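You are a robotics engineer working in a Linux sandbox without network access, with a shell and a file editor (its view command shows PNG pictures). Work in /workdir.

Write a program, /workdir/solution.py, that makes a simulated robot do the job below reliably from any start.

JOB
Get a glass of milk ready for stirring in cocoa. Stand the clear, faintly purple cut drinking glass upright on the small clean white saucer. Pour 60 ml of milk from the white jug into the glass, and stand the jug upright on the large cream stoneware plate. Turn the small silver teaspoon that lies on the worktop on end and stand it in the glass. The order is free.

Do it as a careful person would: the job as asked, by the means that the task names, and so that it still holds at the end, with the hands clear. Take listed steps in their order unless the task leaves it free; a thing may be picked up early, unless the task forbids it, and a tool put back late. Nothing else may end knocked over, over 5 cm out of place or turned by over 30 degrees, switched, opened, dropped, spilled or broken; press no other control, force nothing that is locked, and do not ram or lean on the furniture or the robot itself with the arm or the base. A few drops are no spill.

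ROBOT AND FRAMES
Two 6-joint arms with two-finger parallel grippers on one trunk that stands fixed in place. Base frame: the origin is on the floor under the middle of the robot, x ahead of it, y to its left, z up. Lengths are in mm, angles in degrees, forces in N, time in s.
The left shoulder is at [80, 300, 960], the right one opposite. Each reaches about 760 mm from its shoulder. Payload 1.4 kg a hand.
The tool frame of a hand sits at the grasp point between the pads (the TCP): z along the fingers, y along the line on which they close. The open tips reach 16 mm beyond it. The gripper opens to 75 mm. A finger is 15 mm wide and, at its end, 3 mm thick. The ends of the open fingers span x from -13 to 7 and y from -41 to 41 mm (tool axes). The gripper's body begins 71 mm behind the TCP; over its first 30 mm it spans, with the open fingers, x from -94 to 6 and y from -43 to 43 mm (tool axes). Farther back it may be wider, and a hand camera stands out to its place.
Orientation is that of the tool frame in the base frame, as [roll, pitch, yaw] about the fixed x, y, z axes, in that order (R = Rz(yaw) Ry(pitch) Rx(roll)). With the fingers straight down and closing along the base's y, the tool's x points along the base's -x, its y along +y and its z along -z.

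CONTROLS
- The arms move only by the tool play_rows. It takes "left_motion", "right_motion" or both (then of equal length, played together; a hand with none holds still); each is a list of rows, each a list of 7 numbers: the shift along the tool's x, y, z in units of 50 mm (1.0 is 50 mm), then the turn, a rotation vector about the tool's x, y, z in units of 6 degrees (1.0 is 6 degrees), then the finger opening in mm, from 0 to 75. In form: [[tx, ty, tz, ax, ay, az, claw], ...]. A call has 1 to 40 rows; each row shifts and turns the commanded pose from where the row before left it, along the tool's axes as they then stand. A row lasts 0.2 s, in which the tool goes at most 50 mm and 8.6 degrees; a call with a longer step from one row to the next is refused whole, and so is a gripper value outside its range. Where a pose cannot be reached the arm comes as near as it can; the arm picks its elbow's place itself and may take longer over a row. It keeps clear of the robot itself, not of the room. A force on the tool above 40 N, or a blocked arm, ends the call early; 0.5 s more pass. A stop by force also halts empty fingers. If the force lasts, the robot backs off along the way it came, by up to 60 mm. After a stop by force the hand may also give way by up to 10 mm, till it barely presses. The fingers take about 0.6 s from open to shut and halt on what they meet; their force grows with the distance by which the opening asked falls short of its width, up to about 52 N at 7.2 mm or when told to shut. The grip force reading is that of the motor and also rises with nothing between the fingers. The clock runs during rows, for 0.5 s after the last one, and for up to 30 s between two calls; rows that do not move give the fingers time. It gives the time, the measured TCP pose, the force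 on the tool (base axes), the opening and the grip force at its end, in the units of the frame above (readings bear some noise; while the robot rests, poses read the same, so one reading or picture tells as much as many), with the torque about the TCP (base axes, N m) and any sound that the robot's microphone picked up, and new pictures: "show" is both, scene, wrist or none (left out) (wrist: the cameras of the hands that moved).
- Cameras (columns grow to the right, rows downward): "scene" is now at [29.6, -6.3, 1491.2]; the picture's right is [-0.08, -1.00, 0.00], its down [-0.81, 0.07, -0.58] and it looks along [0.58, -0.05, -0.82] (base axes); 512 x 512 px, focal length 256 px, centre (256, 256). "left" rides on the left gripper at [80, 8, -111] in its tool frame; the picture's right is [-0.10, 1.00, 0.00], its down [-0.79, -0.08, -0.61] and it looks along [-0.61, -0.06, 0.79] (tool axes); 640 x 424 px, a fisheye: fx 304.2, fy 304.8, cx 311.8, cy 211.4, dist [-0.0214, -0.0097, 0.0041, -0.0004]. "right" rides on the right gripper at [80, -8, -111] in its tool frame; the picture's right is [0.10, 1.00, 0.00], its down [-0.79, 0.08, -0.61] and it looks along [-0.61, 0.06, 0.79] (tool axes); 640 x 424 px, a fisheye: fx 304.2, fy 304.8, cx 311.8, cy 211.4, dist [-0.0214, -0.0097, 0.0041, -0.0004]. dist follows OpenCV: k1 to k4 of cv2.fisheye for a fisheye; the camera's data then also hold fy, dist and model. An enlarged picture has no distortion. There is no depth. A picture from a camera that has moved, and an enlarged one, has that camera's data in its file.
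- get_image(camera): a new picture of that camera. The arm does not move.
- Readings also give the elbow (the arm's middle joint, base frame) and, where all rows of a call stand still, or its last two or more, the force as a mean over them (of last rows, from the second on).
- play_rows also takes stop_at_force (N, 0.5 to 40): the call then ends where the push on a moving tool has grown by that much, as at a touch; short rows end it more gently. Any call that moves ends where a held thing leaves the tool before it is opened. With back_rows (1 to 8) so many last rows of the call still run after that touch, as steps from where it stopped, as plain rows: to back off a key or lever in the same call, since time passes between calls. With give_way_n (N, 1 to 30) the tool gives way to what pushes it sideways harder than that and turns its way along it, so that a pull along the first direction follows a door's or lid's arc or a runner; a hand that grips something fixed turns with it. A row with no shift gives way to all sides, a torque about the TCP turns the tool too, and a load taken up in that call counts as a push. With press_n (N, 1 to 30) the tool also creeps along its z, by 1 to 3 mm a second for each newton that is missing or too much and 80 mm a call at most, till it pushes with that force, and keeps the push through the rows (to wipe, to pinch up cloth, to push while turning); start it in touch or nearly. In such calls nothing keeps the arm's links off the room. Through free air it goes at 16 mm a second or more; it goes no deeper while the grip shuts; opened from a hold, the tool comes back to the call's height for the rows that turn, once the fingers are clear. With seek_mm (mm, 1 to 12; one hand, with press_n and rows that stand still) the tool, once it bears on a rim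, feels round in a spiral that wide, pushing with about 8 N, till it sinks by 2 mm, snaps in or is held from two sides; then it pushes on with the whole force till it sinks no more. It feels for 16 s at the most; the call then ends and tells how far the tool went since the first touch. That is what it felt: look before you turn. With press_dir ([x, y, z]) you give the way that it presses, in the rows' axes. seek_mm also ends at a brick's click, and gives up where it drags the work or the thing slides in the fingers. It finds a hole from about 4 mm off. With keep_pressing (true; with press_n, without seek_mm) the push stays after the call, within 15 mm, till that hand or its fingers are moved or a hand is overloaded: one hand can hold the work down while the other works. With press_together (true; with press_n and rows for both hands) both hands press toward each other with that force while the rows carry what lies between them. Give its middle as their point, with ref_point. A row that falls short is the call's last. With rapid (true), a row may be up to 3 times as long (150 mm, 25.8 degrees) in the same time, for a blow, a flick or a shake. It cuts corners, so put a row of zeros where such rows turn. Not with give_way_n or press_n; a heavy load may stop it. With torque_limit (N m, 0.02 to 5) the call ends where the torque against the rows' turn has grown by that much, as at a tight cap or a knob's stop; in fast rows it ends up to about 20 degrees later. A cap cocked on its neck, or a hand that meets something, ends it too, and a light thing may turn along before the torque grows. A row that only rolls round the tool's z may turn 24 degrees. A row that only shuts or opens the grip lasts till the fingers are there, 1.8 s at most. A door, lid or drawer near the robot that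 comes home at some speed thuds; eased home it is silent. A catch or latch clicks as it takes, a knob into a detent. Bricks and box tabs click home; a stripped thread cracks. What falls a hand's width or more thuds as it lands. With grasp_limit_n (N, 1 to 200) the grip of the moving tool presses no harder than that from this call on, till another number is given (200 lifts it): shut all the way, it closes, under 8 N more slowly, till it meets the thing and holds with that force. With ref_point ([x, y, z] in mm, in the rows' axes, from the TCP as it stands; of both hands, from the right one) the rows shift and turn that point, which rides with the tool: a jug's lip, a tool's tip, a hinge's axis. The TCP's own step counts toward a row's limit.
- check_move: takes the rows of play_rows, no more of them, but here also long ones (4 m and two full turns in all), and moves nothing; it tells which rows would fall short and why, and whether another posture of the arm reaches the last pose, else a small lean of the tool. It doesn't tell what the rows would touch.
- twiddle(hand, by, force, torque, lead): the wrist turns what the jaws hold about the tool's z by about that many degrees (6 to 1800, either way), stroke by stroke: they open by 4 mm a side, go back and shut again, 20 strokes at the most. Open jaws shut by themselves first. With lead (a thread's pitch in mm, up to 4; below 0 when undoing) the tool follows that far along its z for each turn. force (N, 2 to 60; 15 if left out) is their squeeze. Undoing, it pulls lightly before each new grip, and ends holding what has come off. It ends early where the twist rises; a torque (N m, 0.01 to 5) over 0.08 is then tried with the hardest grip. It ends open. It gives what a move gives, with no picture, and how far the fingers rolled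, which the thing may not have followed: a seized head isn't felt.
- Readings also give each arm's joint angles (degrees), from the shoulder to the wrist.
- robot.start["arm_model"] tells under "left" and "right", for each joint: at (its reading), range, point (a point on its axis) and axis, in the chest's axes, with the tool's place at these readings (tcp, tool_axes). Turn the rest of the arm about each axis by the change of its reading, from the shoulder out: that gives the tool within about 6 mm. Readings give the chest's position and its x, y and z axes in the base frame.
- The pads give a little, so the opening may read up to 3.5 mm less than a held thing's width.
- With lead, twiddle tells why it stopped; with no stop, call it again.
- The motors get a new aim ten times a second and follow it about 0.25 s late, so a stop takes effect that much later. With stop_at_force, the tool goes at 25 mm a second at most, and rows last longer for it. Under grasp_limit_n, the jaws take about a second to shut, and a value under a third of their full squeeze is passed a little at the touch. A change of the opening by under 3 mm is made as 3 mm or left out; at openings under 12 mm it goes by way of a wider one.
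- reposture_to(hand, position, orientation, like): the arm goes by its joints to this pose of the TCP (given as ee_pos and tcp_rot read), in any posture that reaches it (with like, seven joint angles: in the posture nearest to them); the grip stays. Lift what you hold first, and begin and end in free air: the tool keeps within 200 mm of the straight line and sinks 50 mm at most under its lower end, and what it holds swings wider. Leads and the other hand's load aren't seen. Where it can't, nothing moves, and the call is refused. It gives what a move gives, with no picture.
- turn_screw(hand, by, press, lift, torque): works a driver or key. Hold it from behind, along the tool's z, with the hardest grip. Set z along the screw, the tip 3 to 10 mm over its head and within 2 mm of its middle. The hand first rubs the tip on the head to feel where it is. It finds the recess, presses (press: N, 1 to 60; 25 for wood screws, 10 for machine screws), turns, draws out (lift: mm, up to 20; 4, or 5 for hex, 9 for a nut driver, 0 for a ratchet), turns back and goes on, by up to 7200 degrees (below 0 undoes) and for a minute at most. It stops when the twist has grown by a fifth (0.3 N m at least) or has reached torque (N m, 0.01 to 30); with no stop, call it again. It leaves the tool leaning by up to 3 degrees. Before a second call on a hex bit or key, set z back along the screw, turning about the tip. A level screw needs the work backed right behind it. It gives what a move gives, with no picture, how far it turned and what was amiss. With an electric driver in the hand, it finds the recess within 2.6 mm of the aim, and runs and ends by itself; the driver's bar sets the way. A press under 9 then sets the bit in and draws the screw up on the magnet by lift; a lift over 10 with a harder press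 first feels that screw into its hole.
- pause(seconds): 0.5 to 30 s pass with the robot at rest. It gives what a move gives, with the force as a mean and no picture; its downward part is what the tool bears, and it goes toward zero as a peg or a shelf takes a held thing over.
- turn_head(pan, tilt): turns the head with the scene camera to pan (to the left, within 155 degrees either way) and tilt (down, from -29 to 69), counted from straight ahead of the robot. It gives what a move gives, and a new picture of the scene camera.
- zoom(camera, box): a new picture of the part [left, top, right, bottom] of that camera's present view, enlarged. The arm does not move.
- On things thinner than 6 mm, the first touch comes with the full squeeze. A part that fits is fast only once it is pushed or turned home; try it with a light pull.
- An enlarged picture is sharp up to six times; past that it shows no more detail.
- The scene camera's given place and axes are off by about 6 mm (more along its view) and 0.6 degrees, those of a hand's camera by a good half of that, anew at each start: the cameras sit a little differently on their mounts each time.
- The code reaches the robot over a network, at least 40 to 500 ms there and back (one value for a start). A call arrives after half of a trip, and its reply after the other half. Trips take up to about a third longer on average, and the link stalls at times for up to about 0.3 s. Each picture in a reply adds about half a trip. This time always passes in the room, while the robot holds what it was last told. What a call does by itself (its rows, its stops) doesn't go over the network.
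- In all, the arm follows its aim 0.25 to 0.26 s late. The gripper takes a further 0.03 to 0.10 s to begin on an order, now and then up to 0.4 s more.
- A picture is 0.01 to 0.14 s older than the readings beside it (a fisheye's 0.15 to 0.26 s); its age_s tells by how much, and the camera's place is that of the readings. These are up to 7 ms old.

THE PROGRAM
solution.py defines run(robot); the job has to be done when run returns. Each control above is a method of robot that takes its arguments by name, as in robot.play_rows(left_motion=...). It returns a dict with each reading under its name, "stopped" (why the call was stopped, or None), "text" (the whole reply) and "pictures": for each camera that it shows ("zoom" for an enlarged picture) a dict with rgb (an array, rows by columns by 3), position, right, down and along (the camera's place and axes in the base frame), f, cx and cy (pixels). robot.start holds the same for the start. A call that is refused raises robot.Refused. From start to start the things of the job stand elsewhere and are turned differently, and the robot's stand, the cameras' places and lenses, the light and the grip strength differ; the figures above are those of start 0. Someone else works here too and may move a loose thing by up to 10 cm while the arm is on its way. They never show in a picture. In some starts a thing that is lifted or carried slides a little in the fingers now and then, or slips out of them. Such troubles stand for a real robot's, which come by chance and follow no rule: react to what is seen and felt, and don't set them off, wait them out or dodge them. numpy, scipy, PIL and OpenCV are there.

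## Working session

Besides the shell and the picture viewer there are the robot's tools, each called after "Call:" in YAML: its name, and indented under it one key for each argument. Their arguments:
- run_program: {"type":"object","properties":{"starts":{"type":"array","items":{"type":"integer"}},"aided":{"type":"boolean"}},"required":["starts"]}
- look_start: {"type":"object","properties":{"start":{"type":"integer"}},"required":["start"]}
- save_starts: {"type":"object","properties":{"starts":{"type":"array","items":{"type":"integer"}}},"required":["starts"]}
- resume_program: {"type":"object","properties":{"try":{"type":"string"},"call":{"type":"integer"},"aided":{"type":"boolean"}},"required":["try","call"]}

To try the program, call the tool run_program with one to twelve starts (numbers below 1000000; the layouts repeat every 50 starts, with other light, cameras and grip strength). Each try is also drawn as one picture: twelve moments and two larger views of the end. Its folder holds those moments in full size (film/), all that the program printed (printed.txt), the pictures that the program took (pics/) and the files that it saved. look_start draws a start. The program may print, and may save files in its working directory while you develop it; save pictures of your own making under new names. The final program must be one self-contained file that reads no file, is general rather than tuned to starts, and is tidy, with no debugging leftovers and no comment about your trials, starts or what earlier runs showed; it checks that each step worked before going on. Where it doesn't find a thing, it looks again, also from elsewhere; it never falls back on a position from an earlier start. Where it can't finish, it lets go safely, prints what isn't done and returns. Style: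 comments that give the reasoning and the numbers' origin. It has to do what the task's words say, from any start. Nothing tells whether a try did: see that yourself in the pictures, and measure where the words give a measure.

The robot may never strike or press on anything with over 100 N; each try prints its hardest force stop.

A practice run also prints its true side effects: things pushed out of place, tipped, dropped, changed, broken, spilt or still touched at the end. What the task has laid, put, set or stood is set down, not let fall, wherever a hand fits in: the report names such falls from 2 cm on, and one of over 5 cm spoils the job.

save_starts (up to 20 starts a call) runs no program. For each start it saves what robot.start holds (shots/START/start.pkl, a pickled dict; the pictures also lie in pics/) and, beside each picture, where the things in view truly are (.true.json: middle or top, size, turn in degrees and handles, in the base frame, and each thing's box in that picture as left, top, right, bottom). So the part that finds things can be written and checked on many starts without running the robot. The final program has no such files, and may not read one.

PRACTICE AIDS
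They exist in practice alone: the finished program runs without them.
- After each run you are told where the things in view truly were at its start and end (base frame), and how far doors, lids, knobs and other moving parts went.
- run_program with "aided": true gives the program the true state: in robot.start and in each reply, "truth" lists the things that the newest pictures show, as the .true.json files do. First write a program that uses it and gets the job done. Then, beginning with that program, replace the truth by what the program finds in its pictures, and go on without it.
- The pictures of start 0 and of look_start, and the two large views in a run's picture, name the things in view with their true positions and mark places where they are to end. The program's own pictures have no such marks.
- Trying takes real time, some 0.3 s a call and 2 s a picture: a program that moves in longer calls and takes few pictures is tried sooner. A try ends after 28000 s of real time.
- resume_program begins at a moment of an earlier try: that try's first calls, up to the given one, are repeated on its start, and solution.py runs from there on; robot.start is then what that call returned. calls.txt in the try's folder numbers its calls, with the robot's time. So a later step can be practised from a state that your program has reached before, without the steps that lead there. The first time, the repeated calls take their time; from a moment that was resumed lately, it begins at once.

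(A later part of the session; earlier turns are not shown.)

View /workdir/v/a.png

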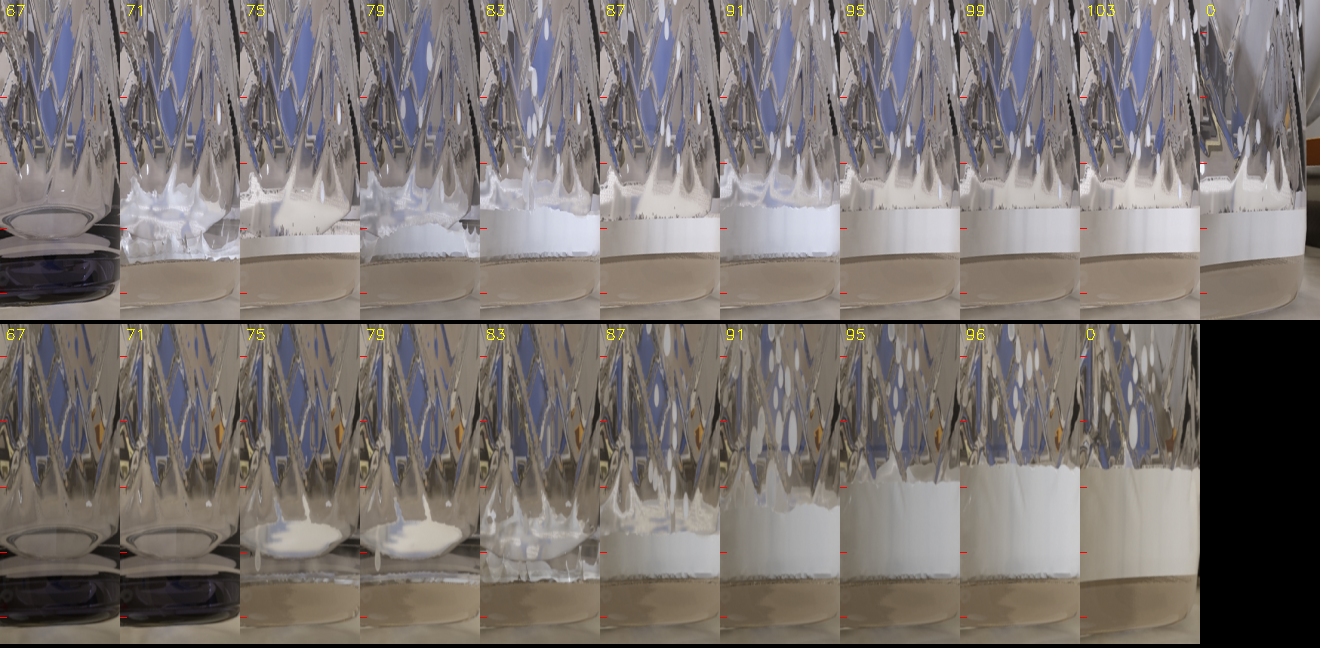

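```bash
cd /workdir; ls; ls dev src runs; wc -l src/*; cat src/a_head.py src/b_robot.py
```

```text
__pycache__
dev
k0.py
pics
runs
shots
solution.py
src
start0
tab.py
v
dev:
an.py
an2.py
an3.py
ba.py
built.py
dump.py
e1.py
e2.py
e3.py
e4.py
e5.py
e6.py
e7.py
e8.py
e9.py
fit2.py
geo.py
kin.py
lib.py
mk.sh
mont.py
par.sh
sfm.py
t1.py
t10.py
t11.py
t12.py
t13.py
t14.py
t15.py
t16.py
t17.py
t18.py
t19.py
t2.py
t20.py
t21.py
t22.py
t23.py
t24.py
t3.py
t4.py
t5.py
t6.py
t7.py
t8.py
t9.py
tail.py
tc.py
tc2.py
tc3.py
tf.py
tf2.py
tf3.py
tp.py
tw.py
vc.py
vc2.py
vw.py
vw2.py
xl2.py
xl3.py
xlib.py

runs:
003_start0
004_start23
005_start13
005_start23
006_start23
007_start23
008_start23
009_start23
010_start23
011_start23
012_start23
013_start23
014_start23
014_start28
015_start11
015_start18
015_start2
015_start24
015_start28
015_start36
015_start38
015_start4
015_start7
015_start8
016_start23
017_start23
018_start0
018_start10
018_start2
018_start23
018_start28
018_start6
019_start0
019_start10
019_start13
019_start17
019_start2
019_start20
019_start24
019_start3
019_start5
019_start8

src:
a_head.py
b_robot.py
c_calibrate.py
d_things.py
e_room.py
f_plan.py
g_milk.py
h_job.py
  176 src/a_head.py
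  252 src/b_robot.py
  159 src/c_calibrate.py
  222 src/d_things.py
  135 src/e_room.py
  324 src/f_plan.py
   34 src/g_milk.py
  473 src/h_job.py
 1775 total
"""Get a glass of milk ready for stirring in cocoa.

Lengths are in mm, angles in degrees, poses 4 x 4 matrices in the base frame.
"""
import collections
import itertools
import math

import cv2
import numpy as np
from scipy.spatial.distance import cdist
from scipy.spatial.transform import Rotation

TOP = 900.0                                 # height of the worktop
UP = np.array([0.0, 0.0, 1.0])
SIDE = {"left": 1.0, "right": -1.0}


class Trouble(Exception):
    """A step did not go as planned; the job looks again and starts that step anew."""


# ------------------------------------------------------------------------------------------------
# Geometry
# ------------------------------------------------------------------------------------------------

def cos_sin(angle):
    return math.cos(math.radians(angle)), math.sin(math.radians(angle))


def rx(angle):
    c, s = cos_sin(angle)
    return np.array([[1, 0, 0], [0, c, -s], [0, s, c]])


def ry(angle):
    c, s = cos_sin(angle)
    return np.array([[c, 0, s], [0, 1, 0], [-s, 0, c]])


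def rz(angle):
    c, s = cos_sin(angle)
    return np.array([[c, -s, 0], [s, c, 0], [0, 0, 1]])


def turn(vector):
    return Rotation.from_rotvec(vector, degrees=True).as_matrix()


def turn_vector(rotation):
    return Rotation.from_matrix(rotation).as_rotvec(degrees=True)


def pose(rotation, place):
    matrix = np.eye(4)
    matrix[:3, :3] = rotation
    matrix[:3, 3] = place
    return matrix


def inverse(matrix):
    return pose(matrix[:3, :3].T, -matrix[:3, :3].T @ matrix[:3, 3])


def moved(matrix, shift):
    return pose(matrix[:3, :3], matrix[:3, 3] + shift)


def apply(matrix, points):
    return np.asarray(points, float) @ matrix[:3, :3].T + matrix[:3, 3]


def level(azimuth):
    """The level unit vector at this azimuth."""
    return np.array([*cos_sin(azimuth), 0.0])


def azimuth_of(vector):
    return math.degrees(math.atan2(vector[1], vector[0]))


def wrap(angle):
    return (angle + 180) % 360 - 180


def unit(vectors):
    return vectors / np.maximum(np.linalg.norm(vectors, axis=-1, keepdims=True), 1e-9)


def apart(a, b):
    """Distance between two places as seen from above."""
    return math.hypot(a[0] - b[0], a[1] - b[1])


def gap(a, b):
    """Shift and turn between two poses."""
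    trace = np.sum(a[:3, :3] * b[:3, :3])
    return (np.linalg.norm(a[:3, 3] - b[:3, 3]),
            math.degrees(math.acos(min(1.0, max(-1.0, (trace - 1) / 2)))))


def straight(start, end, mm=20.0, degrees=5.0):
    """Poses on the straight way from start (left out) to end, at most so far apart."""
    shift, angle = gap(start, end)
    count = max(1, math.ceil(max(shift / mm, angle / degrees)))
    vector = turn_vector(start[:3, :3].T @ end[:3, :3])
    return [pose(start[:3, :3] @ turn(vector * s), start[:3, 3] + (end[:3, 3] - start[:3, 3]) * s)
            for s in np.arange(1, count + 1) / count]


# ------------------------------------------------------------------------------------------------
# The arm as a mechanism
# ------------------------------------------------------------------------------------------------
# Joints: base yaw, shoulder, elbow, wrist pitch, wrist yaw, roll. Lengths and ranges are those of
# robot.start["arm_model"]; the elbow's range stops short of the straight arm, at 14 degrees.

UPPER_ARM, FOREARM, FOREARM_RISE, WRIST, HAND, HAND_DROP = 264.0, 245.0, 60.0, 74.0, 166.3, 44.0
LOWEST = np.array([-148.0, -88, 18, -88, -88, -118])
HIGHEST = np.array([148.0, 118, 175, 88, 88, 118])
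FINGERS_AHEAD = np.array([[0.0, 0, 1], [0, 1, 0], [-1, 0, 0]])     # level, the camera below them
MASSES = np.array([1.2, 1.0, 0.45, 0.4, 0.55])                      # kg, links from the upper arm on


def aim(azimuth, pitch, roll=0.0):
    """Orientation of fingers that point toward azimuth, by pitch below the level."""
    return rz(azimuth) @ ry(pitch) @ rx(roll) @ FINGERS_AHEAD


def chain(base, q):
    """A point on each joint's axis, these axes, and the tool's pose."""
    yawed = rz(q[0])
    shoulder = base + 20 * yawed[:, 0]
    elbow = shoulder + yawed @ ry(q[1]) @ [0, 0, UPPER_ARM]
    wrist = elbow + yawed @ ry(q[1] + q[2] - 90) @ [FOREARM, 0, FOREARM_RISE]
    pitched = yawed @ ry(q[1] + q[2] + q[3] - 90)
    palm = wrist + WRIST * pitched[:, 0]
    rolled = pitched @ rz(q[4]) @ rx(q[5])
    return (np.array([base, shoulder, elbow, wrist, palm, palm]),
            np.array([UP, yawed[:, 1], yawed[:, 1], yawed[:, 1], pitched[:, 2], rolled[:, 0]]),
            pose(rolled @ FINGERS_AHEAD, palm + rolled @ [HAND, 0, -HAND_DROP]))


def tool_at(base, q):
    return chain(base, q)[2]


def joints_for(base, tool):
    """The joint angles, elbow up, for a tool pose; beyond the arm's length, those of the straight arm."""
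    palm = tool[:3, 3] - HAND * tool[:3, 2] - HAND_DROP * tool[:3, 0] - base
    yaw = azimuth_of(palm)
    fingers = rz(-yaw) @ tool[:3, 2]
    wrist_yaw = math.degrees(math.asin(max(-1.0, min(1.0, fingers[1]))))
    pitch = math.degrees(math.atan2(-fingers[2], fingers[0]))
    c, s = cos_sin(pitch)
    out, up = math.hypot(palm[0], palm[1]) - 20 - WRIST * c, palm[2] + WRIST * s
    lower = math.hypot(FOREARM, FOREARM_RISE)
    span = min(max(math.hypot(out, up), 50), UPPER_ARM + lower - 1e-3)
    bend = (UPPER_ARM ** 2 + lower ** 2 - span ** 2) / (2 * UPPER_ARM * lower)
    lean = (UPPER_ARM ** 2 + span ** 2 - lower ** 2) / (2 * UPPER_ARM * span)
    shoulder = math.degrees(math.atan2(out, up) - math.acos(lean))
    elbow = 180 - math.degrees(math.acos(bend) - math.atan2(FOREARM_RISE, FOREARM))
    rolled = (rz(yaw) @ ry(pitch) @ rz(wrist_yaw)).T @ tool[:3, 1]
    return np.array([yaw, shoulder, elbow, wrap(pitch - shoulder - elbow + 90), wrist_yaw,
                     math.degrees(math.atan2(rolled[2], rolled[1]))])


def gravity_torques(q, load_at):
    """Joint torques (N m) from the arm's own weight, and from 1 N at load_at (tool frame)."""
    points, axes, tool = chain(np.zeros(3), q)
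    middles = np.array([(points[1] + points[2]) / 2, (points[2] + points[3]) / 2, points[4],
                        points[4] + 40 * tool[:3, 2], points[4] + 80 * tool[:3, 2],
                        apply(tool, load_at)])
    levers = (middles[None] - points[:, None]) / 1000
    per_newton = levers[..., 0] * axes[:, None, 1] - levers[..., 1] * axes[:, None, 0]
    borne = np.arange(1, 6)[None] >= np.arange(6)[:, None]
    return (per_newton[:, :5] * borne) @ (9.81 * MASSES), per_newton[:, 5]


# ------------------------------------------------------------------------------------------------
# Cameras
# ------------------------------------------------------------------------------------------------

def camera_pose(picture):
    left, _, right = np.linalg.svd(np.array([picture[k] for k in ("right", "down", "along")]).T)
    return pose(left @ right, picture["position"])


def gripper_hulls(opening):
    """Corners (tool frame) of the gripper's body and fingers, a little oversize."""
    hulls = [np.array(list(itertools.product((-94, 7), (-46, 46), (-64, -108))), float)]
    for side in (1, -1):
        corners = [(x, y, 19) for x in (-8, 6) for y in (-2, 5)]
        corners += [(x, y, z) for x in (-20, 7) for y, z in ((27, -40), (30, -66), (-10, -66))]
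        hulls.append((np.array(corners) + [0, opening / 2, 0]) * [1, side, 1])
    return hulls


class View:
    """A picture, the true pose of its camera, and which of its pixels show the room."""

    def __init__(self, picture, camera):
        self.rgb = picture["rgb"]
        self.camera = camera
        self.eye = camera[:3, 3]
        self.focal = np.array([picture["f"], picture.get("fy", picture["f"])])
        self.centre = np.array([picture["cx"], picture["cy"]]) - 0.5    # pixel middles are whole
        self.fisheye = picture.get("dist") if picture.get("model") == "fisheye" else None
        self.size = np.array(self.rgb.shape[1::-1])
        self.clear = np.ones(self.rgb.shape[:2], np.uint8)
        if self.fisheye is not None:        # the lens's image circle ends 60 degrees off its axis
            rows, columns = np.indices(self.clear.shape)
            self.clear[np.hypot(columns - self.centre[0], rows - self.centre[1]) > self.focal[0]] = 0

    def pixels(self, points):
        """Where points of the room lie in the picture."""
        local = (points - self.eye) @ self.camera[:3, :3]
        if self.fisheye is None:
            flat = local[..., :2] / np.maximum(local[..., 2:], 1e-3)
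        else:
            radius = np.maximum(np.hypot(local[..., 0], local[..., 1]), 1e-9)
            angle = np.minimum(np.arctan2(radius, local[..., 2]), 1.5)
            bent = angle * np.polyval([*self.fisheye[::-1], 1.0], angle * angle)
            flat = local[..., :2] * (bent / radius)[..., None]
        return np.clip(flat * self.focal + self.centre, -9999, 9999)

    def hide(self, points):
        """Leave out what lies behind the convex hull of these points."""
        cv2.fillConvexPoly(self.clear, cv2.convexHull(np.round(self.pixels(points)).astype(np.int32)), 0)


def sample(image, pixels):
    """The image's values between pixels, for any array of pixel places; 0 outside it."""
    flat = pixels.reshape(-1, 2).astype(np.float32)
    padded = np.pad(flat, ((0, 1024 - len(flat) % 1024), (0, 0))).reshape(-1, 1024, 2)
    values = cv2.remap(image, padded, None, cv2.INTER_LINEAR)
    return values.reshape(-1, *image.shape[2:])[:len(flat)].reshape(pixels.shape[:-1] + image.shape[2:])


# ------------------------------------------------------------------------------------------------
# Moving soft arms accurately
# ------------------------------------------------------------------------------------------------
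# Measured on these arms: the motors yield by COMPLIANCE, stick within FRICTION of their aim, and the
# links beyond the encoders bend by about BEND. Commands lead the wanted pose by these amounts.

COMPLIANCE = np.degrees(1 / np.array([80.0, 80, 80, 10, 10, 10]))      # degrees per N m
FRICTION = np.array([0.2, 0.45, 0.5, 0.4, 0.35, 0.3])                   # degrees
BEND = np.array([0.0, 0.06, 0.06, 0.12, 0.87, 0.0])                     # degrees per N m
OPEN = 75.0


def read_pose(reply, hand):
    return pose(Rotation.from_euler("xyz", reply[hand + "_tcp_rot"], degrees=True).as_matrix(),
                reply[hand + "_ee_pos"])


class Arm:
    """What is known of one arm. All poses but 'command' are true ones, not the motors' readings."""

    def __init__(self, hand, reply):
        self.hand = hand
        self.read_base = np.array([60.0, 300.0 * SIDE[hand], 960.0])
        self.base = self.read_base          # the next four come from the calibration
        self.offset = np.zeros(6)           # true minus read joint angles
        self.bend = BEND
        self.mount = np.eye(4)              # the hand camera's true pose in its given one
        self.load, self.load_at = 0.0, np.zeros(3)      # N, and where it hangs in the tool frame
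        self.opening = OPEN
        self.restart(reply)

    def restart(self, reply):
        """Take the present pose as the commanded one, as it about is after a stop."""
        self.command = read_pose(reply, self.hand)
        self.goal = self.tool(reply)
        self.trim = np.zeros(6)             # what settling has added to the joints' commands
        self.heading = np.zeros(6)          # the way that each joint last turned, -1 to 1

    def misreading(self, q):
        """True minus read joint angles in this posture."""
        own, per_newton = gravity_torques(q, self.load_at)
        return self.offset + self.bend * (own + self.load * per_newton)

    def joints(self, reply):
        q = joints_for(self.read_base, read_pose(reply, self.hand))
        return q + self.misreading(q)

    def tool(self, reply):
        return tool_at(self.base, self.joints(reply))

    def camera(self, reply, picture):
        given = inverse(read_pose(reply, self.hand)) @ camera_pose(picture)
        return self.tool(reply) @ given @ self.mount

    def leeway(self, tool):
        """Degrees that the tightest joint has left at this tool pose; negative out of reach."""
        q = joints_for(self.base, tool) - self.offset
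        return float(np.minimum(q - LOWEST, HIGHEST - q).min())

    def by_joints(self, start, end, mm=35.0, degrees=7.0):
        """Poses on the way on which all joints turn evenly from start (left out) to end."""
        first, last = joints_for(self.base, start), joints_for(self.base, end)
        count = 4
        while True:
            way = [tool_at(self.base, first + (last - first) * k / count) for k in range(count + 1)]
            excess = (np.max([gap(a, b) for a, b in zip(way, way[1:])], axis=0) / [mm, degrees]).max()
            if excess <= 1:
                return way[1:]
            count = math.ceil(count * excess)

    def command_for(self, goal):
        """The pose to command so that the tool goes on from its last goal to this one."""
        q, last = joints_for(self.base, goal), joints_for(self.base, self.goal)
        self.goal = goal
        self.heading = np.clip(self.heading + (q - last) / 0.3, -1, 1)
        self.trim = self.trim * math.exp(-np.abs(q - last).max() / 25)      # it holds only nearby
        sag = COMPLIANCE * self.load * gravity_torques(q, self.load_at)[1]
        return tool_at(self.read_base, q - self.misreading(q) - sag + FRICTION * self.heading + self.trim)

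    def rows(self, way):
        """Rows for play_rows that lead the tool through these poses."""
        rows = []
        for goal in way:
            for step in straight(self.command, self.command_for(goal), 48, 8.4):    # a row's limits
                change = inverse(self.command) @ step
                rows.append([*(change[:3, 3] / 50), *(turn_vector(change[:3, :3]) / 6), self.opening])
                self.command = step
        return [[float(value) for value in row] for row in rows]


class Body:
    """The robot: moves in true poses, and pictures with true camera poses."""

    def __init__(self, robot):
        self.robot = robot
        self.reply = robot.start
        self.arms = {hand: Arm(hand, robot.start) for hand in SIDE}
        self.head_error = np.eye(4)         # the scene camera's true pose in its given one
        self.head_picture = robot.start["pictures"]["scene"]

    def tool(self, hand):
        return self.arms[hand].tool(self.reply)

    def width(self, hand):
        return self.reply[hand + "_grip_width"]

    def play(self, ways, **options):
        """Lead one hand or both through their lists of poses."""
        rows = {hand: self.arms[hand].rows(way) for hand, way in ways.items()}
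        length = max(map(len, rows.values()))
        for hand, own in rows.items():
            own += [[0.0] * 6 + [float(self.arms[hand].opening)]] * (length - len(own))
        for first in range(0, length, 40):
            self.reply = self.robot.play_rows(
                **{hand + "_motion": own[first:first + 40] for hand, own in rows.items()}, **options)
            if self.reply["stopped"]:
                for hand in ways:
                    self.arms[hand].restart(self.reply)
                raise Trouble("the move was stopped: " + self.reply["stopped"])

    def settle(self, hand, within=1.2, rounds=3):
        """Take out what friction and load leave between the tool and its goal."""
        arm = self.arms[hand]
        for _ in range(rounds):
            if gap(self.tool(hand), arm.goal)[0] < within:
                break
            arm.trim = arm.trim + 0.7 * (joints_for(arm.base, arm.goal) - arm.joints(self.reply))
            self.play({hand: [arm.goal]})

    def resync(self, hand):
        """Rows are relative, so set the commanded pose outright. For a hand in free air."""
        arm = self.arms[hand]
        command = arm.command_for(arm.goal)
        angles = Rotation.from_matrix(command[:3, :3]).as_euler("xyz", degrees=True)
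        try:
            self.reply = self.robot.reposture_to(hand=hand, position=command[:3, 3].tolist(),
                                                 orientation=angles.tolist(),
                                                 like=list(self.reply[hand + "_joint angles"]))
            arm.command = command
        except self.robot.Refused:          # nothing has moved; settling takes out what drift there is
            pass

    def hand_picture(self, hand):
        return self.robot.get_image(camera=hand)["pictures"][hand]

    def hand_view(self, hand, picture=None):
        picture = picture or self.hand_picture(hand)
        view = View(picture, self.arms[hand].camera(self.reply, picture))
        for hull in gripper_hulls(self.width(hand)):
            view.hide(apply(self.tool(hand), hull))
        return view

    def head_view(self, corners, focal):
        """The part of the scene camera's view that holds these points, joined from enlargements."""
        whole = self.head_picture
        camera = camera_pose(whole) @ self.head_error
        pixels = View(whole, camera).pixels(np.asarray(corners, float))
        side = int(512 * whole["f"] / focal)
        low, high = np.clip(pixels.min(0), 0, 512).astype(int), np.clip(pixels.max(0), 0, 512).astype(int)
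        extent = np.maximum(high - low, side)
        low = np.clip((low + high - extent) // 2, 0, 512 - extent)
        scale = 512 / side
        joined = {"f": whole["f"] * scale, "cx": (whole["cx"] - low[0]) * scale,
                  "cy": (whole["cy"] - low[1]) * scale,
                  "rgb": np.zeros((*(extent[::-1] * scale).astype(int), 3), np.uint8)}
        counts = np.ceil((extent - 2) / (side - 2)).astype(int)
        for left, top in itertools.product(*(np.linspace(low[k], low[k] + extent[k] - side, counts[k])
                                             .astype(int).tolist() for k in (0, 1))):
            part = self.robot.zoom(camera="scene", box=[left, top, left + side, top + side])
            part = part["pictures"]["zoom"]
            ratio = joined["f"] / part["f"]
            place = np.array([[ratio, 0, joined["cx"] - 0.5 - ratio * (part["cx"] - 0.5)],
                              [0, ratio, joined["cy"] - 0.5 - ratio * (part["cy"] - 0.5)]])
            cv2.warpAffine(part["rgb"], place, joined["rgb"].shape[1::-1], joined["rgb"],
                           cv2.INTER_CUBIC, cv2.BORDER_TRANSPARENT)
        view = View(joined, camera)
        view.clear[~view.rgb.any(2)] = 0
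        for hand in SIDE:
            self.hide_arm(view, hand)
        return view

    def hide_arm(self, view, hand):
        arm = self.arms[hand]
        joints, _, tool = chain(arm.base, arm.joints(self.reply))
        box = np.array(list(itertools.product((-1, 1), repeat=3)))
        for a, b in zip(joints[1:5], [*joints[2:5], apply(tool, [-44, 0, -120])]):
            view.hide(np.concatenate([a + 36 * box, b + 36 * box]))
        view.hide(apply(tool, np.concatenate([[80, 0, -111] + 20 * box, [0, 0, -135] + 12 * box])))
        for hull in gripper_hulls(self.width(hand)):
            view.hide(apply(tool, hull))
```

```bash
cd /workdir; cat src/c_calibrate.py src/d_things.py
```

```text
# ------------------------------------------------------------------------------------------------
# Calibration
# ------------------------------------------------------------------------------------------------
# The joints' readings are off by degrees, which is 10 to 20 mm at the fingers, while the glass leaves
# the open fingers 4 mm a side. So both hands photograph the back of the worktop from many postures,
# and the joint offsets and camera mounts are sought under which all rays to a detail meet in a point.

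def details(view, scale):
    """SIFT details of a view: their rays (camera frame) and descriptors.

    The view is first redrawn upright over azimuth and elevation, at scale pixels a radian, so that
    a detail looks alike however the camera is rolled.
    """
    def rays(columns, rows):
        azimuth, elevation = 1.7 - columns / scale, 0.6 - rows / scale
        return np.stack([np.cos(elevation) * np.cos(azimuth), np.cos(elevation) * np.sin(azimuth),
                         np.sin(elevation)], -1)

    pixels = view.pixels(view.eye + rays(*np.meshgrid(np.arange(3.4 * scale), np.arange(1.9 * scale))))
    clear = cv2.erode(sample(view.clear, pixels), np.ones((13, 13), np.uint8))
    left, top, width, height = cv2.boundingRect(clear)
    part = np.s_[top:top + height, left:left + width]
    grey = cv2.remap(cv2.cvtColor(view.rgb, cv2.COLOR_RGB2GRAY), pixels[part].astype(np.float32), None,
                     cv2.INTER_CUBIC)
    sift = cv2.SIFT_create(2500, contrastThreshold=0.02)
    spots = {spot.pt: cv2.KeyPoint(*spot.pt, spot.size, 0, spot.response, spot.octave)
             for spot in sift.detect(grey, clear[part])}
    if len(spots) < 30:
        return np.zeros((0, 3)), np.zeros((0, 128), np.float32)
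    spots, descriptors = sift.compute(grey, list(spots.values()))
    places = np.array([spot.pt for spot in spots]) + [left, top] - 0.25     # OpenCV's SIFT bias
    return (rays(*places.T) @ view.camera[:3, :3],
            np.sqrt(descriptors / descriptors.sum(1, keepdims=True)))


def pair_up(first, second):
    """Numbers of the details that two views share, checked against their epipolar geometry."""
    if min(len(first[0]), len(second[0])) == 0:
        return []
    likeness = first[1] @ second[1].T
    own, other = np.arange(len(likeness)), likeness.argmax(1)
    best, mutual = likeness[own, other], likeness.argmax(0)[other] == own
    likeness[own, other] = 0
    distinct = mutual & (1 - best < 0.78 ** 2 * (1 - likeness.max(1)))      # Lowe's ratio test
    own, other = own[distinct], other[distinct]
    if len(own) < 20:
        return []
    a, b = first[0][own], second[0][other]
    _, fits = cv2.findEssentialMat(a[:, :2] / a[:, 2:], b[:, :2] / b[:, 2:], np.eye(3), cv2.RANSAC,
                                   0.99, 0.004, 100)
    if fits is None or fits.sum() < 16:
        return []
    return list(zip(own[fits.ravel() > 0], other[fits.ravel() > 0]))


def sightings(found):
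    """For all details seen at least three times: the view's number, the detail's, and the ray."""
    parent = {}

    def root(node):
        while parent.setdefault(node, node) != node:
            node = parent[node]
        return node

    for i, j in itertools.combinations(range(len(found)), 2):
        for a, b in pair_up(found[i], found[j]):
            parent[root((j, b))] = root((i, a))
    tracks = {}
    for node in list(parent):
        tracks.setdefault(root(node), []).append(node)
    tracks = [track for track in tracks.values() if len({i for i, _ in track}) == len(track) >= 3]
    if len(tracks) < 100:
        raise Trouble("the cameras share too few details for a calibration")
    seen = [(i, number, found[i][0][a]) for number, track in enumerate(tracks) for i, a in track]
    return tuple(np.array(column) for column in zip(*seen))


def adjust(cameras_for, spread, which, detail, rays):
    """Bundle adjustment of the unknowns of cameras_for, whose prior is 0 with this spread.

    Each camera may also deviate by the joints' play (0.12 degrees, 0.6 mm). Wrong matches lose
    their weight as the tolerance shrinks. Returns the unknowns and the share of rays that fit.
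    """
    count, unknowns = len(cameras_for(0 * spread)), len(spread)
    prior = 1 / np.r_[spread, np.tile([0.12] * 3 + [0.6] * 3, count)] ** 2
    state = np.zeros(len(prior))
    points = None
    for sweep in range(36):
        model = cameras_for(state[:unknowns])
        if sweep % 6 == 0:
            nudged = [cameras_for(state[:unknowns] + 0.01 * step) for step in np.eye(unknowns)]
            slopes = [np.hstack([turn_vector(other[:, :3, :3] @ model[:, :3, :3].transpose(0, 2, 1)),
                                 other[:, :3, 3] - model[:, :3, 3]]).ravel() / 0.01 for other in nudged]
            slopes = np.hstack([np.transpose(slopes), np.eye(6 * count)])
        play = state[unknowns:].reshape(-1, 6)
        eyes = (model[:, :3, 3] + play[:, 3:])[which]
        seen = np.einsum("nij,nj->ni", (turn(play[:, :3]) @ model[:, :3, :3])[which], rays)
        if points is None:                  # begin where the rays meet the worktop or a wall behind it
            depth = np.minimum((950 - eyes[:, 0]) / np.maximum(seen[:, 0], 0.3),
                               (TOP - eyes[:, 2]) / np.minimum(seen[:, 2], -0.01))
            points = np.zeros((detail.max() + 1, 3))
            np.add.at(points, detail, (eyes + seen * depth[:, None]) / np.bincount(detail)[detail, None])
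        distance = np.linalg.norm(points[detail] - eyes, axis=1)
        toward = (points[detail] - eyes) / distance[:, None]
        miss = toward - seen
        tolerance = max(0.0015, 0.08 * 0.85 ** sweep)       # radians; half a pixel in the end
        weight = 1 / (tolerance ** 2 + (miss ** 2).sum(1))
        by_point = (np.eye(3) - toward[:, :, None] * toward[:, None]) / distance[:, None, None]
        by_camera = np.concatenate([np.radians(np.cross(np.eye(3), seen[:, None])), -by_point], 2)

        def summed(index, size, a, b):
            total = np.zeros((size, a.shape[2], b.shape[2]))
            np.add.at(total, index, weight[:, None, None] * a.transpose(0, 2, 1) @ b)
            return total

        # Normal equations, with the points eliminated (Schur complement).
        many = len(points)
        point_inverse = np.linalg.inv(summed(detail, many, by_point, by_point) + np.eye(3) / 100 ** 2)
        point_pull = summed(detail, many, by_point, miss[..., None])
        link = summed(detail * count + which, many * count, by_camera, by_point).reshape(many, -1, 3)
        reduced = link @ point_inverse
        normal = -np.tensordot(reduced, link, ([0, 2], [0, 2]))
        for k, block in enumerate(summed(which, count, by_camera, by_camera)):
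            normal[6 * k:6 * k + 6, 6 * k:6 * k + 6] += block
        pull = summed(which, count, by_camera, miss[..., None]).ravel() - (reduced @ point_pull).sum(0)[:, 0]
        step = -np.linalg.solve(slopes.T @ normal @ slopes + np.diag(prior), slopes.T @ pull + prior * state)
        state += step
        points -= (point_inverse @ (point_pull + ((slopes @ step) @ link)[..., None]))[..., 0]
    return state[:unknowns], float(np.mean(np.linalg.norm(miss, axis=1) < 0.004))


def calibrate(body, head_view, shots):
    """Fit both arms and the scene camera to the shots: (hand, reply, details of its picture)."""
    def cameras_for(unknowns):
        for arm, own in zip(body.arms.values(), unknowns[6:].reshape(2, 17)):
            arm.offset, arm.mount = own[:6], pose(turn(own[6:9]), own[9:12])
            arm.bend = BEND + np.r_[0, 0, 0, own[12:14], 0]
            # With the fingers down in front of the shoulder, the read place is nearly right,
            # however far off the angles are. That ties the arms to the base frame.
            tool = pose(aim(0, 90), [420, arm.read_base[1], TOP])
            q = joints_for(arm.read_base, tool)
            arm.base = tool[:3, 3] - tool_at(np.zeros(3), q + arm.misreading(q))[:3, 3] + own[14:]
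        body.head_error = pose(turn(unknowns[:3]), unknowns[3:6])
        return np.array([camera_pose(body.head_picture) @ body.head_error]
                        + [body.arms[hand].camera(reply, reply["pictures"][hand]) for hand, reply, _ in shots])

    # Spreads as the robot's description gives them. For an arm: joint offsets (the wrist is the
    # loose part), the camera's turn and shift, the wrist's bending, and the arm's place.
    arm_spread = [0.4, 0.3, 0.3, 3.0, 2.5, 3.0] + [0.3] * 3 + [3.0, 3.0, 4.0] + [0.1] * 2 + [1.5] * 3
    spread = np.array([0.6] * 3 + [6.0, 6.0, 10.0] + arm_spread * 2)
    seen = sightings([details(head_view, 700)] + [found for _, _, found in shots])
    unknowns, share = adjust(cameras_for, spread, *seen)
    cameras_for(unknowns * (share >= 0.5))
    for arm in body.arms.values():
        arm.goal = arm.tool(body.reply)
    if share < 0.5:
        raise Trouble("the calibration does not fit the pictures")


# ------------------------------------------------------------------------------------------------
# The things and how they look
# ------------------------------------------------------------------------------------------------
# Shapes were measured in side views. A thing's place is the middle of its foot; the spoon's lies
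# under its bowl. Yaw points to the jug's spout, and along the spoon toward its bowl.

GLASS_WALL = np.array([(31.5, 0), (36.3, 6), (36.7, 12), (37.3, 30), (36.3, 50), (35.3, 70), (34, 90),
                       (33, 100), (32.5, 110)])                                 # radius, height
GLASS_FLOOR, GLASS_HEIGHT = 8.0, 110.0
JUG_WALL = np.array([(27.5, 0), (31, 9), (34, 18), (36.8, 30), (37.4, 38), (36, 46), (33.3, 58), (30, 72),
                     (29, 85), (30.5, 100)])
JUG_LIP = np.array([37.0, 0.0, 100.0])
JUG_HANDLE = np.array([(-39, 0, 87.5), (-49, 0, 88.5), (-62.5, 0, 84), (-71, 0, 73.5), (-72.5, 0, 63),
                       (-67.5, 0, 50.5), (-57, 0, 38), (-47.5, 0, 31)])             # the tube's middle
SPOON_EDGE = np.array([(-118, 3.5, 2), (-112, 5.3, 2), (-95, 5, 3.5), (-70, 4, 8), (-45, 2.8, 12.5),
                       (-27, 2.8, 13), (-21, 6, 11), (-15, 11.5, 10), (-5, 14.3, 9), (5, 13.7, 8.5),
                       (14, 10, 8), (19, 5.5, 7.5), (21, 0, 7.5)])              # along, across, height
SAUCER_RADIUS, SAUCER_RIM, SAUCER_FLOOR = 64.5, 19.0, 6.0
PLATE_RADIUS, PLATE_RIM, PLATE_FLOOR = 139.5, 23.0, 8.0


def ring(radius, height, count):
    angles = np.linspace(0, 2 * np.pi, count, endpoint=False)
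    return np.stack([radius * np.cos(angles), radius * np.sin(angles), np.full(count, float(height))], 1)


def along_curve(corners, count):
    """Evenly spread points of a polygon line, with its directions there."""
    run = np.r_[0, np.cumsum(np.linalg.norm(np.diff(corners, axis=0), axis=1))]
    marks = np.linspace(0, run[-1], 2 * count + 1)
    points = np.stack([np.interp(marks, run, column) for column in corners.T], 1)
    return points[1::2], unit(points[2::2] - points[:-1:2])


def circle_edges(radius, height, count):
    points = ring(radius, height, count)
    return np.stack([points, unit(np.cross(UP, points))], 1)


def wall_edges(wall, eye, count):
    """Where rays from the eye graze a turned wall, and the directions of that outline."""
    points, slopes = along_curve(wall, count)
    radius, height, flare = points[:, 0], points[:, 1], slopes[:, 0] / slopes[:, 1]
    cosine = (radius - flare * (height - eye[2])) / max(math.hypot(eye[0], eye[1]), 1.0)
    edges = []
    for side in (1, -1):
        angle = math.atan2(eye[1], eye[0]) + side * np.arccos(np.clip(cosine, -1, 1))
        place = np.stack([radius * np.cos(angle), radius * np.sin(angle), height], 1)
        normal = np.stack([np.cos(angle), np.sin(angle), -flare], 1)
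        edges.append(np.stack([place, unit(np.cross(normal, place - eye))], 1)[np.abs(cosine) < 1])
    return np.concatenate(edges)


def unhidden(edges, wall, eye):
    """The edges that a turned solid does not hide from the eye."""
    points = edges[:, None, 0] + unit(eye - edges[:, None, 0]) * np.arange(4.0, 130, 6)[:, None]
    inside = np.hypot(points[..., 0], points[..., 1]) < np.interp(points[..., 2], wall[:, 1], wall[:, 0] - 1, 0, 0)
    return edges[~inside.any(1)]


def facing(wall, eye, heights, angles):
    """Points on the side of a turned wall that faces the eye."""
    return np.array([level(azimuth_of(eye) + angle) * np.interp(height, wall[:, 1], wall[:, 0]) + UP * height
                     for height in heights for angle in angles])


# Each of these gives, in the thing's own frame and for an eye in that frame: its edges (point and
# direction), points where the picture is plain, and points where it is busy. Without 'turned', it
# gives only what looks alike at any yaw.

NOWHERE = np.zeros((0, 3))


def glass_look(eye, turned):
    edges = [wall_edges(GLASS_WALL, eye, 20), circle_edges(30.3, GLASS_HEIGHT - 1, 32),
             unhidden(circle_edges(32.3, 1, 32), GLASS_WALL + [0.5, 0], eye)]
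    beside = facing(GLASS_WALL + [12, 0], eye, range(0, 46, 15), (-90, 90))
    before = facing(GLASS_WALL + [11, 0], eye, [0], range(-60, 61, 30))
    plain = np.concatenate([beside, before])
    # A low eye sees what stands far behind, not the worktop. Milk hides the cut pattern low down.
    return (np.concatenate(edges), plain[plain[:, 2] < 0.3 * eye[2] - 15],
            facing(GLASS_WALL, eye, range(45, 106, 10), range(-60, 61, 20)))


def jug_look(eye, turned):
    rim = circle_edges(28.3, 99, 32)
    edges = [wall_edges(JUG_WALL, eye, 22), circle_edges(28.5, 1, 24)]
    if turned:
        middle, directions = along_curve(JUG_HANDLE, 16)
        across = 4.7 * unit(np.cross(directions, middle - eye))
        for side in (1, -1):
            spout = np.array([(23, 19.5 * side, 99), (31, 10 * side, 99.5), (37, 2 * side, 100)])
            edges += [np.stack([middle + side * across, directions], 1), np.stack(along_curve(spout, 4), 1)]
        rim = rim[rim[:, 0, 0] < 23]
    return (np.concatenate([unhidden(np.concatenate(edges), JUG_WALL, eye), rim]),
            facing(JUG_WALL, eye, range(30, 80, 12), range(-50, 51, 20)), NOWHERE)


def spoon_look(eye, turned):
    bowl = np.concatenate([ring(5, 7, 5), ring(11, 8, 9)])
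    if not turned:
        return circle_edges(16, 9, 24), ring(30, 0, 16), bowl
    # The bowl counts double, as any straight edge passes for the handle.
    sides = [np.stack(along_curve(part * [1, side, 1], 21), 1)
             for part in (SPOON_EDGE[:6], SPOON_EDGE[5:]) for side in (1, -1)]
    around = [(along, side * (14 if along < -35 else 26), 0) for along in range(-120, 30, 12) for side in (1, -1)]
    return np.concatenate(sides), np.array(around + [(-130, 0, 0), (32, 0, 0)], float), bowl


def saucer_look(eye, turned):
    return circle_edges(SAUCER_RADIUS, SAUCER_RIM, 64), ring(47, 14, 24), NOWHERE


def plate_look(eye, turned):
    return circle_edges(PLATE_RADIUS, PLATE_RIM, 96), ring(118, 19, 32), NOWHERE


LOOKS = {"glass": glass_look, "jug": jug_look, "spoon": spoon_look, "saucer": saucer_look,
         "plate": plate_look}


def edge_field(rgb, blur):
    """For each pixel: its edge's direction (as a doubled angle, so without sign) and edginess, 0 to 1.

    Slopes are taken of the logarithm, which leaves brightness and colour cast out. A slope of
    2.5 % a pixel, some three times the grain, counts half.
    """
    image = cv2.GaussianBlur(np.log(rgb.astype(np.float32) + 25), (0, 0), 0.7)
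    dx, dy = (cv2.Sobel(image, -1, *order, scale=1 / 8) for order in ((1, 0), (0, 1)))
    tensor = np.stack([(dx * dx - dy * dy).mean(2), (2 * dx * dy).mean(2), (dx * dx + dy * dy).mean(2)], 2)
    tensor = cv2.GaussianBlur(tensor, (0, 0), blur)
    return tensor / (tensor[..., 2:] + 0.025 ** 2)


def relative_colours(view):
    """The logarithm of each pixel's colour over the view's usual one, which is the worktop's."""
    colours = cv2.GaussianBlur(np.log(view.rgb.astype(np.float32) + 25), (0, 0), 1.5)
    return colours - np.median(colours[view.clear > 0][::7], axis=0)


def tint(colours):
    return np.linalg.norm(colours - colours.mean(-1, keepdims=True), axis=-1)


class Finder:
    """Finds a thing in a view by laying its outline on the picture's edges."""

    def __init__(self, view, name, around):
        self.view, self.look, self.has_yaw = view, LOOKS[name], name in ("jug", "spoon")
        scale = np.clip(view.focal[0] / np.linalg.norm(around - view.eye), 0.7, 2.5)      # pixels a mm
        clear = cv2.erode(view.clear, np.ones((5, 5), np.uint8)).astype(np.float32)[..., None]
        self.coarse, self.fine = (np.concatenate([edge_field(view.rgb, size) * clear, clear], 2)
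                                  for size in (1.6 * scale, 0.5))
        self.fine[..., :2] = cv2.GaussianBlur(self.fine[..., :2].copy(), (0, 0), max(0.8, 0.8 * scale))

    def scores(self, field, frame, shifts, turned=True):
        """How well the thing fits the picture, up to about 1, at the frame moved by each shift."""
        edges, plain, busy = self.look(apply(inverse(frame), self.view.eye), turned)
        points = apply(frame, np.concatenate([edges[:, 0], plain, busy]))
        count = len(edges)
        way = self.view.pixels(apply(frame, edges[:, 0] + edges[:, 1])) - self.view.pixels(points[:count])
        length, way = np.linalg.norm(way, axis=1), unit(way)        # an edge counts as long as it shows
        wanted = -length[:, None] * np.stack([way[:, 0] ** 2 - way[:, 1] ** 2, 2 * way[:, 0] * way[:, 1]], 1)
        values = sample(field, self.view.pixels(points + shifts[:, None]))
        fit, flat, rough = np.split(values, [count, count + len(plain)], axis=1)
        # What is out of sight does not count against a place, as long as 60 % of the outline shows.
        score = (fit[..., :2] * wanted).sum((1, 2)) / np.maximum(fit[..., 3] @ length, 0.6 * length.sum() + 1e-9)
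        if len(busy):
            score *= np.minimum(rough[..., 2].sum(1) / np.maximum(rough[..., 3].sum(1), 0.6 * len(busy)) / 0.7, 1)
        return score - 0.75 * np.maximum(flat[..., 2].sum(1) / (flat[..., 3].sum(1) + 1e-3) - 0.15, 0)

    def candidates(self, low, high, height, count):
        """The likeliest places between two corners, on a 4 mm grid, whatever the yaw."""
        shifts = grid(22, 4)
        places, scores = [], []
        for x, y in itertools.product(*(np.arange(low[k] + 22, high[k] + 22, 48) for k in (0, 1))):
            places.append(shifts + [x, y, height])
            scores.append(self.scores(self.coarse, pose(np.eye(3), [x, y, height]), shifts, False))
        places, scores = np.concatenate(places), np.concatenate(scores)
        found = []
        for _ in range(count):
            found.append(places[scores.argmax()])
            scores[np.linalg.norm(places - found[-1], axis=1) < 14] = -9
        return found

    def refine(self, frame, yaws=(0,), normal=UP):
        """Score and frame of the best fit near a frame: turned by these yaws, shifted across the normal."""
        across = level(azimuth_of(normal) + 90)
        stages = [(self.coarse, 8, 2.0, yaws), (self.fine, 4, 1.0, np.arange(-6, 7, 2)),
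                  (self.fine, 1.5, 0.3, np.arange(-2, 2.1, 0.5))]
        for field, reach, step, yaws in stages:
            shifts = grid(reach, step) @ np.array([across, np.cross(across, normal), normal])
            frames = [frame @ pose(rz(yaw), 0) for yaw in (yaws if self.has_yaw else [0])]
            scores = np.array([self.scores(field, each, shifts) for each in frames])
            best = np.unravel_index(scores.argmax(), scores.shape)
            frame = moved(frames[best[0]], shifts[best[1]])
        return float(scores.max()), frame

    def doubt(self, frame, colours):
        """What speaks against a fit. The job's things are all but grey, and their plain parts all alike."""
        edges, plain, _ = self.look(apply(inverse(frame), self.view.eye), True)
        pixels = [self.view.pixels(apply(frame, points)) for points in (edges[:, 0], plain)]
        outline, flat = (sample(colours, each)[sample(self.view.clear, each) > 0] for each in pixels)
        if not len(outline) or not len(flat):
            return 1.0
        unseen = 1 - min(len(outline) / len(edges), len(flat) / len(plain))
        return (2 * max(0.0, tint(outline).mean() - 0.12) + 0.3 * unseen
                + np.interp(flat.std(0).mean(), [0.12, 0.18], [0, 0.22]))

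    def search(self, low, high, height, count):
        """The fits at the likeliest places between two corners."""
        fits = [self.refine(pose(np.eye(3), place), range(0, 360, 6))
                for place in self.candidates(low, high, height, count)]
        colours = relative_colours(self.view)
        return [(score - self.doubt(frame, colours), frame) for score, frame in fits]


def grid(reach, step):
    marks = np.arange(-reach, reach + step / 2, step)
    return np.array([(x, y, 0.0) for x in marks for y in marks])
```

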